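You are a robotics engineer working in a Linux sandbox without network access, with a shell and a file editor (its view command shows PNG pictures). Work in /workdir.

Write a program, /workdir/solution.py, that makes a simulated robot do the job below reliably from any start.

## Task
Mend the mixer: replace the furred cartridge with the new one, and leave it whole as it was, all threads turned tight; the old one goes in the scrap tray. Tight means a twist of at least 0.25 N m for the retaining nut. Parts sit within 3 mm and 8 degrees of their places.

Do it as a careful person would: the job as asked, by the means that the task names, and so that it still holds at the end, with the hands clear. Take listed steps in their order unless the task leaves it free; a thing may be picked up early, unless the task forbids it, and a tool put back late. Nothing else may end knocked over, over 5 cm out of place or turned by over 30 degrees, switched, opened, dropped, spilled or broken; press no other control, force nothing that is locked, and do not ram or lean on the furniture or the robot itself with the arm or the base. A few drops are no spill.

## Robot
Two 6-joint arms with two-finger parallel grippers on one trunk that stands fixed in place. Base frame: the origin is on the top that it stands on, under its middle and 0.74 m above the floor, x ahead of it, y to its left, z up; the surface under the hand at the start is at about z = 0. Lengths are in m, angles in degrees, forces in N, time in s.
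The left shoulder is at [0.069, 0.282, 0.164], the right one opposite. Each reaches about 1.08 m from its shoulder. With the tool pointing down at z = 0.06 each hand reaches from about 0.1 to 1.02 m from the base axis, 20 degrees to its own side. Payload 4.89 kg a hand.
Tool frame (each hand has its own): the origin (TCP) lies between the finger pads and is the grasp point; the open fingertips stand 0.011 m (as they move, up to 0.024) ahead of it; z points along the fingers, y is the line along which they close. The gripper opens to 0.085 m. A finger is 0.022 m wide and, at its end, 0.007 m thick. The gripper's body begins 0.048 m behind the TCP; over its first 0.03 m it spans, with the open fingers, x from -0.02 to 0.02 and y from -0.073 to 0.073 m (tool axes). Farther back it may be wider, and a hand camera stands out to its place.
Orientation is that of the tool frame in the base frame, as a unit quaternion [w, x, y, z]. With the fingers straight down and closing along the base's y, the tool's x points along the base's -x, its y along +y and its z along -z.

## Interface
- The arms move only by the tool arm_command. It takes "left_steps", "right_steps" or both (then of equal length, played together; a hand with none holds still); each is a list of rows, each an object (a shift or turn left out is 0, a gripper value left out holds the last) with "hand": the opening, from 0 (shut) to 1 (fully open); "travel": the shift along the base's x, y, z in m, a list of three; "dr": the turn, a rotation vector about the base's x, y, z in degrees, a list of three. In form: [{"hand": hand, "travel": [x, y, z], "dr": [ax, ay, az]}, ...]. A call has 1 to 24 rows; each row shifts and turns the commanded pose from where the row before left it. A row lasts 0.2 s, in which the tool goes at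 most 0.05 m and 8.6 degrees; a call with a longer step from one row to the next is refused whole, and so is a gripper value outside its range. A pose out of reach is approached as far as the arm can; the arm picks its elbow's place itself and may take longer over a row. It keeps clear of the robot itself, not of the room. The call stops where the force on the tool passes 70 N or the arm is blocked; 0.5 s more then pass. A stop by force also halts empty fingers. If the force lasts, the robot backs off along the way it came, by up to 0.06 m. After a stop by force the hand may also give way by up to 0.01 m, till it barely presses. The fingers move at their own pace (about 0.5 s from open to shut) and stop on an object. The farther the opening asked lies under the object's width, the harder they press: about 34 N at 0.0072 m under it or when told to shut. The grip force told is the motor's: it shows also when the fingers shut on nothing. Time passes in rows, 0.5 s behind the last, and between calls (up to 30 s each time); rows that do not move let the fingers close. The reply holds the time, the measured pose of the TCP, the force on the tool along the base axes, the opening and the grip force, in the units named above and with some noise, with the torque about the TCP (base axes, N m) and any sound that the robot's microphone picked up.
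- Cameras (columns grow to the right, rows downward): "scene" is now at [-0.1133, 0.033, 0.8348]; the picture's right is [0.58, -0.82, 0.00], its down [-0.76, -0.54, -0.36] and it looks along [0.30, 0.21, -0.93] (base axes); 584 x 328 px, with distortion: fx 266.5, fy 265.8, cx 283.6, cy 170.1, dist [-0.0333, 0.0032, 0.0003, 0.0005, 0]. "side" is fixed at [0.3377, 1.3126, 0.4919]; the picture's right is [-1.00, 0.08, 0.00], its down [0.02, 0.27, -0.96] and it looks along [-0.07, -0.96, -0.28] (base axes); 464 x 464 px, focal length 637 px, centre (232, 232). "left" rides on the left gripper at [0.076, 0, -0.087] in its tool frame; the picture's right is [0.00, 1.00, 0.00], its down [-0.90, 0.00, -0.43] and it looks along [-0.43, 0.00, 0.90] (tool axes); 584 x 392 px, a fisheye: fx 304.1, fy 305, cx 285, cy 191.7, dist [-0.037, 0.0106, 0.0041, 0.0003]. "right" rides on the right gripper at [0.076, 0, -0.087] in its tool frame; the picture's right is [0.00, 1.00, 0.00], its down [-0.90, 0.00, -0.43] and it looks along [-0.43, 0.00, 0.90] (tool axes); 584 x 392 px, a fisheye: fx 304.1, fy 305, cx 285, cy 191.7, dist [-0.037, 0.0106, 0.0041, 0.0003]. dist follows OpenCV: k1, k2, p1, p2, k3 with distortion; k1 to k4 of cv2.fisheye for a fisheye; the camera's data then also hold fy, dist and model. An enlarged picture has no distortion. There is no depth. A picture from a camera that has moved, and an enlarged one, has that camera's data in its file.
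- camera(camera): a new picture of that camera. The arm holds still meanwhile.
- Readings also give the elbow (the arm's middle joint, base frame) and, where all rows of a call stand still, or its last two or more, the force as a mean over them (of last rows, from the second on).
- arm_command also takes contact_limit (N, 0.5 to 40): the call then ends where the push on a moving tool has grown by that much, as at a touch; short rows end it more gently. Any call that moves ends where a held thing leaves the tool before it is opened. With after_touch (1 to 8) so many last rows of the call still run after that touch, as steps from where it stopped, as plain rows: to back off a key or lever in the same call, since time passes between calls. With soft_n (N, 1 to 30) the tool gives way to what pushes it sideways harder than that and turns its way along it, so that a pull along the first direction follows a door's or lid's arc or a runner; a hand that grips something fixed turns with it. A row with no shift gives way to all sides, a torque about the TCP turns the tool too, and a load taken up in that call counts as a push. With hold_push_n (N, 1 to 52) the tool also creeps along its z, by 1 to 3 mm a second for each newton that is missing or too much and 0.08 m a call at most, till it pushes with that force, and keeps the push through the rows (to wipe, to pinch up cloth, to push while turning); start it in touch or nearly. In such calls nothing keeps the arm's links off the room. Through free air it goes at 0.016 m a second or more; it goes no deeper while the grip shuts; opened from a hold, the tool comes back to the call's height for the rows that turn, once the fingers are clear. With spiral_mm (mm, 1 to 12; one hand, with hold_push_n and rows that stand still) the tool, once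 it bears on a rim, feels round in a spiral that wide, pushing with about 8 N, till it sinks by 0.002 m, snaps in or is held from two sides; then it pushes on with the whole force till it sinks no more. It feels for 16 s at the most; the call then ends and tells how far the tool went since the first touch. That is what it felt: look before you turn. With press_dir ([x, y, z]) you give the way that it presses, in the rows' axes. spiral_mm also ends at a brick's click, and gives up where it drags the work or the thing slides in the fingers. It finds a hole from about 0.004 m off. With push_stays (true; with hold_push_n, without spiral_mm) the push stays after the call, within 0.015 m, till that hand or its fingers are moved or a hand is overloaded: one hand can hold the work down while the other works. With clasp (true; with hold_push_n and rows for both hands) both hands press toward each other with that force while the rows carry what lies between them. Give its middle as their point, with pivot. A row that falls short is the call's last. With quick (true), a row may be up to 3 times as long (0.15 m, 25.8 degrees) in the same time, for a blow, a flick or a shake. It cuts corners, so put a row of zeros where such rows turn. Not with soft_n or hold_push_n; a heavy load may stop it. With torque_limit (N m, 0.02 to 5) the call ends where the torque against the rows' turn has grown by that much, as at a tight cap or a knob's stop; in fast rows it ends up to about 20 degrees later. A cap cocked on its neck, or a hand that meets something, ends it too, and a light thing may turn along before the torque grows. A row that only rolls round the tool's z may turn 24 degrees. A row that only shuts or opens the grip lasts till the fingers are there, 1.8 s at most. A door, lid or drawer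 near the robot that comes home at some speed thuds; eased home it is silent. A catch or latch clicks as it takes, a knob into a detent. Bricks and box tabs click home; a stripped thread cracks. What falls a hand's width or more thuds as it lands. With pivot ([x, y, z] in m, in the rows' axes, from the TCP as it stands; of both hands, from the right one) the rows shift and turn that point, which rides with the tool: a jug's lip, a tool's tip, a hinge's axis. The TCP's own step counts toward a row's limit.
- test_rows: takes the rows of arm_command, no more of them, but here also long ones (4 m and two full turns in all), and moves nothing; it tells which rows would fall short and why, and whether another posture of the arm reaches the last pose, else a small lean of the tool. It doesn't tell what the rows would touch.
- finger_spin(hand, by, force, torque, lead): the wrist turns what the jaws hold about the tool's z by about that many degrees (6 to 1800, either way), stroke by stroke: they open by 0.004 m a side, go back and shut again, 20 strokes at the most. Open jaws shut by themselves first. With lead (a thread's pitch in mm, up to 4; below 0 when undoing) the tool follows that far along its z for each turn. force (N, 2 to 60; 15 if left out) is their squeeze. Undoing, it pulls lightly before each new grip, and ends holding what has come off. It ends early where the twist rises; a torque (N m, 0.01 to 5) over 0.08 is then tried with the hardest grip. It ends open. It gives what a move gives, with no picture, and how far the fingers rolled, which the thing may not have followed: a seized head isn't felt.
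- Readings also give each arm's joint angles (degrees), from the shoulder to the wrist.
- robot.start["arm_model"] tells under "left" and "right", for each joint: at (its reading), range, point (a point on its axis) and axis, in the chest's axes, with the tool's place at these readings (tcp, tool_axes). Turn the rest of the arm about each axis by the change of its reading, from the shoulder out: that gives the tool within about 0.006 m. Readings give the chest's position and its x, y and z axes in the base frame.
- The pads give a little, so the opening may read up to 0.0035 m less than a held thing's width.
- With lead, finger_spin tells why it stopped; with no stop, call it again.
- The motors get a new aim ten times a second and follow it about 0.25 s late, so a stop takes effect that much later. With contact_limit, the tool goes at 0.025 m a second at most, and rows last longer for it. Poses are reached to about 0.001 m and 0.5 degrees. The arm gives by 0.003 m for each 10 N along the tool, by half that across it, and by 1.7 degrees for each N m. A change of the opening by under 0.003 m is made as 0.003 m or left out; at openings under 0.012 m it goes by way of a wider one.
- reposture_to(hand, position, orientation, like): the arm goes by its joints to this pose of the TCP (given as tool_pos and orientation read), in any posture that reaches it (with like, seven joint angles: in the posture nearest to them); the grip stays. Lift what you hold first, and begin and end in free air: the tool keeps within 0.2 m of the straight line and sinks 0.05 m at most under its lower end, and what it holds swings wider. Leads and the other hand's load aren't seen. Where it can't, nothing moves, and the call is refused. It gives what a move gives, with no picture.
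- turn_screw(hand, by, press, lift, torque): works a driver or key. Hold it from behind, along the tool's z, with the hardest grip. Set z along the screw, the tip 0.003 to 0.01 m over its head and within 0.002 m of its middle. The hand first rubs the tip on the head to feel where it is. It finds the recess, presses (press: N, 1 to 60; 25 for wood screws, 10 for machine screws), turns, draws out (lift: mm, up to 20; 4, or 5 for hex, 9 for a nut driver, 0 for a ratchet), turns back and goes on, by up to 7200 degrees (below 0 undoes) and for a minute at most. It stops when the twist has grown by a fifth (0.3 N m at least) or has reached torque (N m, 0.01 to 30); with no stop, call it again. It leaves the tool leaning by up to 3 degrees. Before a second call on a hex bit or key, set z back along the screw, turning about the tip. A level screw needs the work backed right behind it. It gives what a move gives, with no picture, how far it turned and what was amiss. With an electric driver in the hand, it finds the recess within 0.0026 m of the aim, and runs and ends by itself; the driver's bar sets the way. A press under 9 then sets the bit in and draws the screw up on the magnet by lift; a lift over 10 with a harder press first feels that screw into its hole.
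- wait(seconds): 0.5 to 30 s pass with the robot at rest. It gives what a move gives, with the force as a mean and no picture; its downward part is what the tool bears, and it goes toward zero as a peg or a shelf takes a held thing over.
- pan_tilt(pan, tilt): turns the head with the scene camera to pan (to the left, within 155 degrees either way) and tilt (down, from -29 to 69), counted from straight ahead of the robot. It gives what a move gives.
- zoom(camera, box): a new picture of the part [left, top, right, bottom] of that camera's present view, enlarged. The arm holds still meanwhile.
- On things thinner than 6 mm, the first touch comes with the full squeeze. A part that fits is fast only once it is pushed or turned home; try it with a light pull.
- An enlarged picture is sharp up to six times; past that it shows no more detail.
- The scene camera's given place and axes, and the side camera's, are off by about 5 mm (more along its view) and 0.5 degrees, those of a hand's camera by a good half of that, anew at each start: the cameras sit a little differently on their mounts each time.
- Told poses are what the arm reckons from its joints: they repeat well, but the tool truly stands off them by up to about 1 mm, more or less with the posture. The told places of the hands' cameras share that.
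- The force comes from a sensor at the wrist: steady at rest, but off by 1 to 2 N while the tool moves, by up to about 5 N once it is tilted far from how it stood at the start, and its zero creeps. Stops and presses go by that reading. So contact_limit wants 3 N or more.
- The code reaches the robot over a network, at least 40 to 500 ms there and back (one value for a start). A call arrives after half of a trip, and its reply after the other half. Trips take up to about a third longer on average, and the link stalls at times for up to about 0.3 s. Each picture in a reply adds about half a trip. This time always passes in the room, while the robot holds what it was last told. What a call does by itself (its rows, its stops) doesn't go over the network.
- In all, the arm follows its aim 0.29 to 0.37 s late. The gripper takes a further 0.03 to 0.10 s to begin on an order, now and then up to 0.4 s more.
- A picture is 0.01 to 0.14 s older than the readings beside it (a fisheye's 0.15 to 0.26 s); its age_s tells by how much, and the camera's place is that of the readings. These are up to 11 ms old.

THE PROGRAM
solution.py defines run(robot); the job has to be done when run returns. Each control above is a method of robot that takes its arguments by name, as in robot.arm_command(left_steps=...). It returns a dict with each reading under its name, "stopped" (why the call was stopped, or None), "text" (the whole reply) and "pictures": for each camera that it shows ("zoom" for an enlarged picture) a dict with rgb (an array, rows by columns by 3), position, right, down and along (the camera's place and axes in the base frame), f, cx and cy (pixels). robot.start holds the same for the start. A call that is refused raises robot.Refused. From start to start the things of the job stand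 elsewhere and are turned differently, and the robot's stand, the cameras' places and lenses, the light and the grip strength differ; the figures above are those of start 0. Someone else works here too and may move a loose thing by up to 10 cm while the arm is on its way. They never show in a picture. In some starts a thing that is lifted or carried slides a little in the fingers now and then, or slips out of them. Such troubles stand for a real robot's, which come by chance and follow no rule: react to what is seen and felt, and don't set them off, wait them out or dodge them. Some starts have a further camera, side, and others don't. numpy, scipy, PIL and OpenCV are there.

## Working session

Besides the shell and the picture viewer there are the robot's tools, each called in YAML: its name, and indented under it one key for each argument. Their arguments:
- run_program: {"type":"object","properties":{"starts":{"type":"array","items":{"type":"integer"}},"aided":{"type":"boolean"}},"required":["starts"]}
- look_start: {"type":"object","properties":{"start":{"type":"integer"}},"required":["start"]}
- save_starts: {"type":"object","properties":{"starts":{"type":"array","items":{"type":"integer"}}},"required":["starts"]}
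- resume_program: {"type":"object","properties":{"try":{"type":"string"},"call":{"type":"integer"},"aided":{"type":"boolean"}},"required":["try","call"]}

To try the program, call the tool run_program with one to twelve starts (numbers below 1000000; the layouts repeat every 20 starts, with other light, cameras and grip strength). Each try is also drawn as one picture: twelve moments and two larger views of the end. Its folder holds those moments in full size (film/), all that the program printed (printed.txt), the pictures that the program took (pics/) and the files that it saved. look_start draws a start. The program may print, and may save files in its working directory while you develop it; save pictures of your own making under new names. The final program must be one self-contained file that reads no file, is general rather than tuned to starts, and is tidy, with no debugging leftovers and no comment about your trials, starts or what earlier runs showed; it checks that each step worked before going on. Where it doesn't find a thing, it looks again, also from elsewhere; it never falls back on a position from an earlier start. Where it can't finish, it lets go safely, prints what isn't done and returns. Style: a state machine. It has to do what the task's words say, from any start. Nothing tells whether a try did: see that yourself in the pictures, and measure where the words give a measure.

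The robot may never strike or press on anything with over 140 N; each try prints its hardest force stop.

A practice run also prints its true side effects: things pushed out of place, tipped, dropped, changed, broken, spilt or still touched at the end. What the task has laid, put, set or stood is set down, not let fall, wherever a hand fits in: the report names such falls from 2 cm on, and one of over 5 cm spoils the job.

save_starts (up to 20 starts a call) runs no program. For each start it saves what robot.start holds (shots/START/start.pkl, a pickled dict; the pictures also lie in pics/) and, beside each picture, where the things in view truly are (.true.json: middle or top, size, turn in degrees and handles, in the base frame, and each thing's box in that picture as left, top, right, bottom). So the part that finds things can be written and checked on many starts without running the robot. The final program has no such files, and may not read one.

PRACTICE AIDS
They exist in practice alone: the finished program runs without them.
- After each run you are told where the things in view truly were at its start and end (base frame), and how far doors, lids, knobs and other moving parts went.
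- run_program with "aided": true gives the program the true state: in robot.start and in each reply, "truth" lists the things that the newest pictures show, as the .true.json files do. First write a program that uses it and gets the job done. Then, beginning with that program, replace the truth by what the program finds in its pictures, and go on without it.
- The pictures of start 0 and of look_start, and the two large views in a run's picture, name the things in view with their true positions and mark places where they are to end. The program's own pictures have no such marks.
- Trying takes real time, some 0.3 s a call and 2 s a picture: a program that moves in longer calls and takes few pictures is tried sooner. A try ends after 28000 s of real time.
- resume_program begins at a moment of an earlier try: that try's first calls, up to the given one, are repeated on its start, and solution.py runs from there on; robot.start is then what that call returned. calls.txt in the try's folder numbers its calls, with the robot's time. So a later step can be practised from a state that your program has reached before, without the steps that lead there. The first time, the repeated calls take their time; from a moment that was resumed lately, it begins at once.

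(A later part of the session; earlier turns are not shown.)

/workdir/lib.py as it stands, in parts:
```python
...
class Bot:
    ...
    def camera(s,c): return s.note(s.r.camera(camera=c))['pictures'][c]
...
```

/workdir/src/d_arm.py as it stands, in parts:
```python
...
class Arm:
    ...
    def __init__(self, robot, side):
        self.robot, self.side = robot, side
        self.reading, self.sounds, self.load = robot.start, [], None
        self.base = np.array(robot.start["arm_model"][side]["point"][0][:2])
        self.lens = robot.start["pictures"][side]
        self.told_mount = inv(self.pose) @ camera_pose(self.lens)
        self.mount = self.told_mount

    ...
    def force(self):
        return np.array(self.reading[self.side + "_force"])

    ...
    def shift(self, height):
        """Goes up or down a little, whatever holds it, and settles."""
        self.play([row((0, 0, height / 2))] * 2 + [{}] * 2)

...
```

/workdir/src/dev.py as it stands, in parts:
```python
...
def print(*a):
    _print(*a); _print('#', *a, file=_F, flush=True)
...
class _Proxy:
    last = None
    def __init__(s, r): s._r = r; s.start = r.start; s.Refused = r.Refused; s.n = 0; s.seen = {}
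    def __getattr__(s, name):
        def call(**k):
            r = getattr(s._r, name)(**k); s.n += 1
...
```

```bash
cd /workdir; for r in 017_start7 018_start7 018_start3 017_start1 017_start12; do echo "#### $r"; grep -v '^ *true' runs/$r/printed.txt | cut -c1-170 | grep -B3 -A2 'heard' | head -30; done
```

```text
#### 017_start7
pull         t=15.1 p=[0.2474 0.0553 0.1766] yaw=-4.9 F=[1.3, 0.8, -13.3] M=[0.01, 0.11, 0.01] w=0.0481 g=70.8  e=[ 0.4  0.3 -4.4] tilt=[-0.11  0.  ]
pull         t=16.3 p=[0.2474 0.0553 0.1766] yaw=-4.9 F=[1.4, 1.0, -16.6] M=[0.0, 0.1, 0.01] w=0.0481 g=70.4  e=[ 0.4  0.3 -5.4] tilt=[-0.11  0.  ]
pull         t=17.5 p=[0.2472 0.0552 0.1767] yaw=-4.9 F=[0.6, 0.9, -19.6] M=[-0.03, 0.06, -0.02] w=0.0481 g=70.7  e=[ 0.2  0.2 -6.3] tilt=[-0.11  0.  ]
   >> heard: pop
pull         t=18.6 p=[0.2477 0.0554 0.1864] yaw=-4.9 F=[-0.4, -3.1, -2.4] M=[-0.16, 0.14, -0.03] w=0.0481 g=70.1  e=[0.7 0.4 2.4] tilt=[0.12 0.22]
body         t=33.4 p=[0.247  0.0542 0.1222] yaw=-5.3 F=[-1.8, -3.9, 2.0] M=[0.76, -0.1, -0.44] w=0.0516 g=70.9  e=[-0.  -0.8  0.2] tilt=[-0.23  0.01]
--
    tap lever [0.416, 0.0, 0.016] [0.048, 0.116, 0.032] -91.0 0 [0.0, 0.032]
    furred cartridge [0.246, 0.055, 0.147] [0.035, 0.037, 0.068] -95.0 1 [0.113, 0.181]
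down         t=43.6 p=[0.2472 0.0549 0.1222] yaw=-5.2 F=[0.6, 0.7, -22.3] M=[-0.18, -0.13, 0.0] w=0.0516 g=69.8  e=[ 0.2 -0.1  0.2] tilt=[-0.35 -0.1 ]
   >> heard: pop
slide        t=44.7 p=[0.2479 0.0549 0.122 ] yaw=-5.0 F=[-0.2, 0.3, -22.3] M=[-0.01, -0.1, 0.05] w=0.0516 g=70.8  e=[-0.1 -0.1  0. ] tilt=[-0.46 -0.09]
slide        t=45.9 p=[0.2489 0.0547 0.1225] yaw=-5.0 F=[-0.5, 0.1, -22.7] M=[0.02, -0.12, 0.05] w=0.0516 g=70.0  e=[-0.1 -0.3  0.5] tilt=[-0.46 -0.09]
#### 018_start7
rock         t=13.8 p=[0.2473 0.0553 0.1767] yaw=-4.9 F=[1.0, 0.9, -12.9] M=[0.0, 0.34, 0.02] w=0.0481 g=70.3  e=[ 0.3  0.3 -3.3] tilt=[ 0.23 -0.01]
rock         t=15.2 p=[0.2471 0.0553 0.1767] yaw=-4.9 F=[1.1, 1.1, -12.4] M=[-0.14, 0.34, 0.01] w=0.0481 g=70.3  e=[ 0.1  0.3 -3.3] tilt=[0.81 0.08]
rock         t=16.6 p=[0.2471 0.0553 0.1767] yaw=-4.9 F=[0.5, 1.0, -12.8] M=[-0.05, -0.08, 0.01] w=0.0481 g=70.1  e=[ 0.1  0.3 -3.3] tilt=[ 0.69 -0.03]
   >> heard: pop
rockx        t=17.9 p=[0.2472 0.0553 0.1804] yaw=-4.9 F=[0.7, 0.7, -0.6] M=[-0.1, 0.07, 0.01] w=0.0481 g=70.3  e=[0.2 0.3 0.4] tilt=[-0.07  1.04]
   >> heard: pop
dome         t=31.5 p=[0.2473 0.0552 0.143 ] yaw=-5.2 F=[-0.1, 0.2, 0.3] M=[-0.03, 0.02, 0.01] w=0.0521 g=70.4  e=[ 0.3  0.2 -0. ] tilt=[0. 0.]
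   >> heard: snap
pull         t=32.9 p=[0.2472 0.055  0.1434] yaw=-5.2 F=[0.8, 1.0, -8.0] M=[-0.13, 0.04, -0.01] w=0.0521 g=69.9  e=[ 0.2 -0.  -2.6] tilt=[0. 0.]
twist        t=34.1 p=[0.2472 0.055  0.1434] yaw=-1.0 F=[0.8, 0.7, -9.4] M=[-0.05, 0.08, -0.07] w=0.0521 g=70.0  e=[ 0.2 -0.  -2.6] tilt=[0. 0.]
#### 018_start3
grip         t=8.1 p=[0.2007 0.0553 0.1764] yaw=-55.8 F=[0.5, 0.3, 0.5] M=[-0.13, 0.21, 0.03] w=0.0481 g=33.4  e=[-0.3  0.3  0.4] tilt=[-0.32 -0.35]
   >> heard: pop
pull         t=9.4 p=[0.2004 0.0553 0.18  ] yaw=-55.8 F=[-0.3, -0.5, -0.6] M=[0.03, -0.04, 0.02] w=0.0481 g=33.3  e=[-0.6  0.3 -0. ] tilt=[ 0.15 -0.21]
rock         t=10.7 p=[0.2011 0.0549 0.18  ] yaw=-55.8 F=[0.3, -0.6, -0.8] M=[0.01, 0.07, 0.02] w=0.0481 g=33.1  e=[ 0.1 -0.1 -0. ] tilt=[-0.24  0.52]
--
pull         t=26.6 p=[0.2008 0.0552 0.1838] yaw=-55.8 F=[0.6, -1.0, -1.0] M=[0.11, 0.05, 0.0] w=0.0481 g=33.0  e=[-0.2  0.2 -0.2] tilt=[-0.05 -0.1 ]
pull         t=27.6 p=[0.2008 0.0554 0.1849] yaw=-55.8 F=[0.7, -1.6, -0.9] M=[0.19, 0.08, 0.0] w=0.0481 g=33.3  e=[-0.2  0.4 -0.1] tilt=[-0.05 -0.1 ]
pull         t=28.7 p=[0.2008 0.0554 0.1859] yaw=-55.8 F=[0.7, -1.2, -1.2] M=[0.13, 0.09, 0.01] w=0.0481 g=33.9  e=[-0.2  0.4 -0.1] tilt=[-0.05 -0.1 ]
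   >> heard: pop
dome         t=42.8 p=[0.2008 0.0554 0.1433] yaw=-56.1 F=[0.5, -0.4, -0.1] M=[0.03, 0.06, 0.04] w=0.052 g=33.7  e=[-0.2  0.4  0.3] tilt=[-0.15 -0.05]
   >> heard: snap
pull         t=44.0 p=[0.2007 0.0551 0.1437] yaw=-56.1 F=[0.4, -1.4, -6.9] M=[0.04, 0.07, 0.02] w=0.052 g=33.7  e=[-0.3  0.1 -2.3] tilt=[-0.31 -0.09]
twist        t=45.1 p=[0.2006 0.055  0.1439] yaw=-52.1 F=[-0.3, -1.0, -6.2] M=[0.1, -0.06, -0.02] w=0.052 g=33.5  e=[-0.4 -0.  -2.1] tilt=[-0.26 -0.  ]
#### 017_start1
pull         t=16.0 p=[0.2565 0.0066 0.1769] yaw=-4.0 F=[1.8, -2.4, -11.2] M=[-0.11, -0.07, 0.01] w=0.048 g=53.5  e=[-0.5 -0.4 -4.1] tilt=[-0.01 -0.34]
pull         t=17.3 p=[0.2565 0.0066 0.1769] yaw=-4.0 F=[2.1, -2.0, -13.6] M=[-0.11, -0.08, 0.02] w=0.048 g=53.0  e=[-0.5 -0.4 -5.1] tilt=[-0.01 -0.34]
pull         t=18.6 p=[0.2565 0.0066 0.177 ] yaw=-4.0 F=[2.2, -1.9, -16.3] M=[-0.03, -0.12, 0.02] w=0.048 g=53.4  e=[-0.5 -0.4 -6. ] tilt=[-0.01 -0.34]
   >> heard: pop
pull         t=19.9 p=[0.2568 0.0068 0.185 ] yaw=-4.0 F=[-0.4, -3.3, -1.2] M=[-0.03, 0.04, -0.01] w=0.048 g=53.7  e=[-0.2 -0.2  1. ] tilt=[0.01 0.23]
body         t=35.0 p=[0.2568 0.0063 0.1227] yaw=-3.8 F=[1.3, -1.6, -0.1] M=[1.11, -0.13, 0.3] w=0.0515 g=53.6  e=[-0.2 -0.7  0.7] tilt=[0. 0.]
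--
    dome cover [0.256, 0.007, 0.145] [0.052, 0.052, 0.032] -94.0 1 [0.128, 0.162]
    tap lever [0.416, 0.0, 0.016] [0.048, 0.116, 0.032] -90.0 0 [0.0, 0.032]
    furred cartridge [0.255, 0.007, 0.146] [0.035, 0.037, 0.068] -94.0 1 [0.112, 0.181]
   >> heard: pop
down         t=46.5 p=[0.2587 0.0081 0.1354] yaw=-4.1 F=[1.5, -3.7, 8.6] M=[-0.22, 0.03, -0.03] w=0.0515 g=50.6  e=[ 1.7  1.1 13.4] tilt=[-0.12 -0.11]
slide        t=47.9 p=[0.2588 0.0081 0.1353] yaw=-4.1 F=[-1.8, -3.7, 10.4] M=[-0.29, 0.07, -0.08] w=0.0515 g=51.0  e=[ 0.8  1.1 13.3] tilt=[-0.24 -0.34]
#### 017_start12
pull         t=13.6 p=[0.2596 0.0641 0.1766] yaw=36.8 F=[0.3, 0.4, -9.3] M=[0.06, -0.04, 0.01] w=0.0481 g=48.3  e=[-0.4  0.1 -2.4] tilt=[0.11 0.04]
pull         t=14.9 p=[0.2596 0.0641 0.1766] yaw=36.8 F=[0.8, 0.6, -12.3] M=[0.04, 0.02, 0.02] w=0.0481 g=47.8  e=[-0.4  0.1 -3.4] tilt=[0.11 0.04]
pull         t=16.3 p=[0.2596 0.0641 0.1766] yaw=36.8 F=[0.9, 0.9, -15.8] M=[0.03, 0.02, 0.02] w=0.0481 g=47.4  e=[-0.4  0.1 -4.4] tilt=[0.11 0.04]
   >> heard: pop
pull         t=17.6 p=[0.2598 0.0646 0.1817] yaw=36.9 F=[-3.1, -2.6, -0.2] M=[-0.02, 0.04, -0.01] w=0.0481 g=47.7  e=[-0.2  0.6 -0.3] tilt=[0.14 0.29]
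body         t=33.5 p=[0.2599 0.0643 0.122 ] yaw=36.8 F=[0.2, 0.3, 0.7] M=[-0.13, -0.09, -0.21] w=0.0514 g=47.4  e=[-0.1  0.3 -0. ] tilt=[0.07 0.14]
```

```bash
cd /workdir; grep -h -B2 'heard: pop' runs/022_start*/trace.txt | cut -c1-200; grep -n "^ *4[0-5]\b" runs/022_start7/calls.txt | cut -c1-200
```

```text
  22 arm_com r n=4 d=[0.  0.  3.6] r=[0. 0. 0.]   -> t=34.8 p=[0.2466, 0.1043, 0.1778] j6=115.2 F=[0.2, 1.0, -8.7] M=[-0.05, -0.01, 0.03] w=0.0479 g=30.1
  23 arm_com r n=8 d=[0. 0. 0.] r=[0. 0. 0.]   -> t=37.2 p=[0.2467, 0.1047, 0.1807] j6=115.1 F=[-0.3, 0.1, -1.0] M=[-0.02, -0.04, 0.03] w=0.0479 g=30.1
        >> heard: pop
--
  36 arm_com r n=8 d=[ -0.1  -0.5 -39.8] r=[-0.4 -0.2  0.1]  contact_limit=8 -> t=57.0 p=[0.247, 0.1037, 0.143] j6=115.3 F=[-0.2, -0.1, 1.4] M=[0.0, -0.02, 0.01] w=0.068 g=0.1
  37 arm_com r n=1 d=[0 0 0] r=[0 0 0] [42.0]  -> t=58.2 p=[0.247, 0.1037, 0.1431] j6=115.3 F=[-0.3, 0.1, 1.7] M=[-0.04, -0.03, 0.02] w=0.0521 g=30.6
        >> heard: pop
--
  24 arm_com r n=8 d=[0. 0. 0.] r=[0. 0. 0.]   -> t=36.1 p=[0.2479, 0.0554, 0.1767] j6=58.7 F=[0.8, -4.7, -7.4] M=[0.04, 0.01, -0.01] w=0.0481 g=60.1
  25 arm_com r n=8 d=[0. 0. 0.] r=[0. 0. 0.]   -> t=38.5 p=[0.248, 0.056, 0.1802] j6=58.7 F=[0.6, -3.3, -0.4] M=[-0.23, 0.1, 0.0] w=0.0481 g=60.6
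        >> heard: pop
--
  38 arm_com r n=8 d=[ -0.5  -0.6 -39.7] r=[ 0.1  0.1 -0.1]  contact_limit=8 -> t=57.0 p=[0.2471, 0.0553, 0.1428] j6=58.4 F=[-0.1, 0.4, 0.5] M=[-0.07, -0.01, 0.02] w=0.068 g=0.1
  39 arm_com r n=1 d=[0 0 0] r=[0 0 0] [42.0]  -> t=58.4 p=[0.2471, 0.0552, 0.1428] j6=58.4 F=[0.3, 0.5, 1.1] M=[-0.11, 0.04, 0.01] w=0.0521 g=63.5
        >> heard: pop
40:40 60.0 s arm_command
41:41 62.4 s arm_command
42:42 64.8 s arm_command
43:43 67.2 s arm_command
44:44 69.5 s arm_command
45:45 71.9 s arm_command
```

```bash
cd /workdir; cat > x.sh <<'E'
#!/bin/sh
# experiment: stdin defines run(robot)
cd /workdir/src; cat > /tmp/exp.py; cat a_geom.py b_shapes.py c_vision.py d_arm.py e_job.py /tmp/exp.py dev.py > ../solution.py
E
chmod +x x.sh; python3 - <<'E'
s=open('/workdir/src/dev.py').read()
s=s.replace("def __init__(s, r): s._r = r; s.start = r.start;","def __init__(s, r):\n        if not r.start.get('pictures', {}).get('right'): r.start['pictures'] = dict(r.start.get('pictures') or {}, **r.camera(camera='right')['pictures'], **r.camera(camera='left')['pictures'])\n        s._r = r; s.start = r.start;")
open('/workdir/src/dev.py','w').write(s)
E
./x.sh <<'E'
def run(robot):
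    print(list(robot.start))
    a=Arm(robot,'right')
    for k in range(7):
        a.shift(0.001); print(a.height,a.force,a.reading['right_moment'],a.sounds)
        if a.force[2]>-4: break
E
```

```text
(no output)
```

resume_program:
  try: "runs/022_start7"
  call: 40
  aided: true

```text
start 7: the program ran to its end; ended at 67 s after 6 calls; force stops 0; side effects: mx dome is still touched; picture: runs/023_start7/film.png
truly, at the start (base frame, m): guest room mixer middle [0.223, 0.057, 0.064], turned -95.0 degrees; new cartridge middle [0.281, 0.402, 0.038], turned -75.0 degrees; dome cover middle [0.247, 0.055, 0.131], turned -95.0 degrees; tap lever middle [0.214, 0.058, 0.167], turned -95.0 degrees; scrap top [0.309, -0.146, 0.004], turned -56.0 degrees; plant bay light switch middle [0.46, -0.455, 0.344], turned to 18.0 degrees (shut 0.0, open 18.0); mixer leaflet middle [0.557, 0.447, 0.133], turned -94.0 degrees; scrap tray middle [0.309, -0.146, 0.015], turned -56.0 degrees; spares tray middle [0.282, 0.402, 0.006], turned -75.0 degrees
truly, at the end (base frame, m): guest room mixer middle [0.223, 0.057, 0.064], turned -95.0 degrees; new cartridge middle [0.281, 0.402, 0.038], turned -75.0 degrees; retaining nut middle [0.247, 0.054, 0.13], turned -95.0 degrees; dome cover middle [0.247, 0.054, 0.139], turned -95.0 degrees; tap lever middle [0.448, 0.051, 0.016], turned -90.0 degrees; furred cartridge middle [0.246, 0.054, 0.133], turned -95.0 degrees; scrap top [0.309, -0.146, 0.004], turned -56.0 degrees; scrap tray middle [0.309, -0.146, 0.015], turned -56.0 degrees; spares tray middle [0.282, 0.402, 0.006], turned -75.0 degrees; shampoo miniature middle [0.0, -0.26, 0.009], turned -91.0 degrees; tape carton middle [0.26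, -0.36, 0.021], turned -79.0 degrees
truly, parts that move: plant bay light switch turns from 0 (shut) to 18 (open) degrees: 18 at the start, 18 to 18 on the way, 18 at the end
['stopped', 'text', 'time', 'left_tool_pos', 'left_orientation', 'left_force', 'left_mean force', 'left_moment', 'left_gripper_width', 'left_gripper_force', 'left_joint angles', 'left_elbow', 'right_tool_pos', 'right_orientation', 'right_force', 'right_mean force', 'right_moment', 'right_gripper_width', 'right_gripper_force', 'right_joint angles', 'right_elbow', "right joints allow a turn about the tool's z of", 'chest position', 'chest axes', 'head pan, tilt', 'heard', 'truth', 'pictures', 'arm_model']
0.1433 [  0.5   1.3 -12.6] [-0.09, 0.02, 0.0] []
0.1433 [  0.5   1.3 -16. ] [-0.06, 0.0, 0.0] []
0.1433 [  0.7   1.8 -19.4] [-0.1, 0.03, 0.0] []
0.1503 [-0.6  0.2 -0.2] [-0.03, -0.06, 0.01] ['pop']
```

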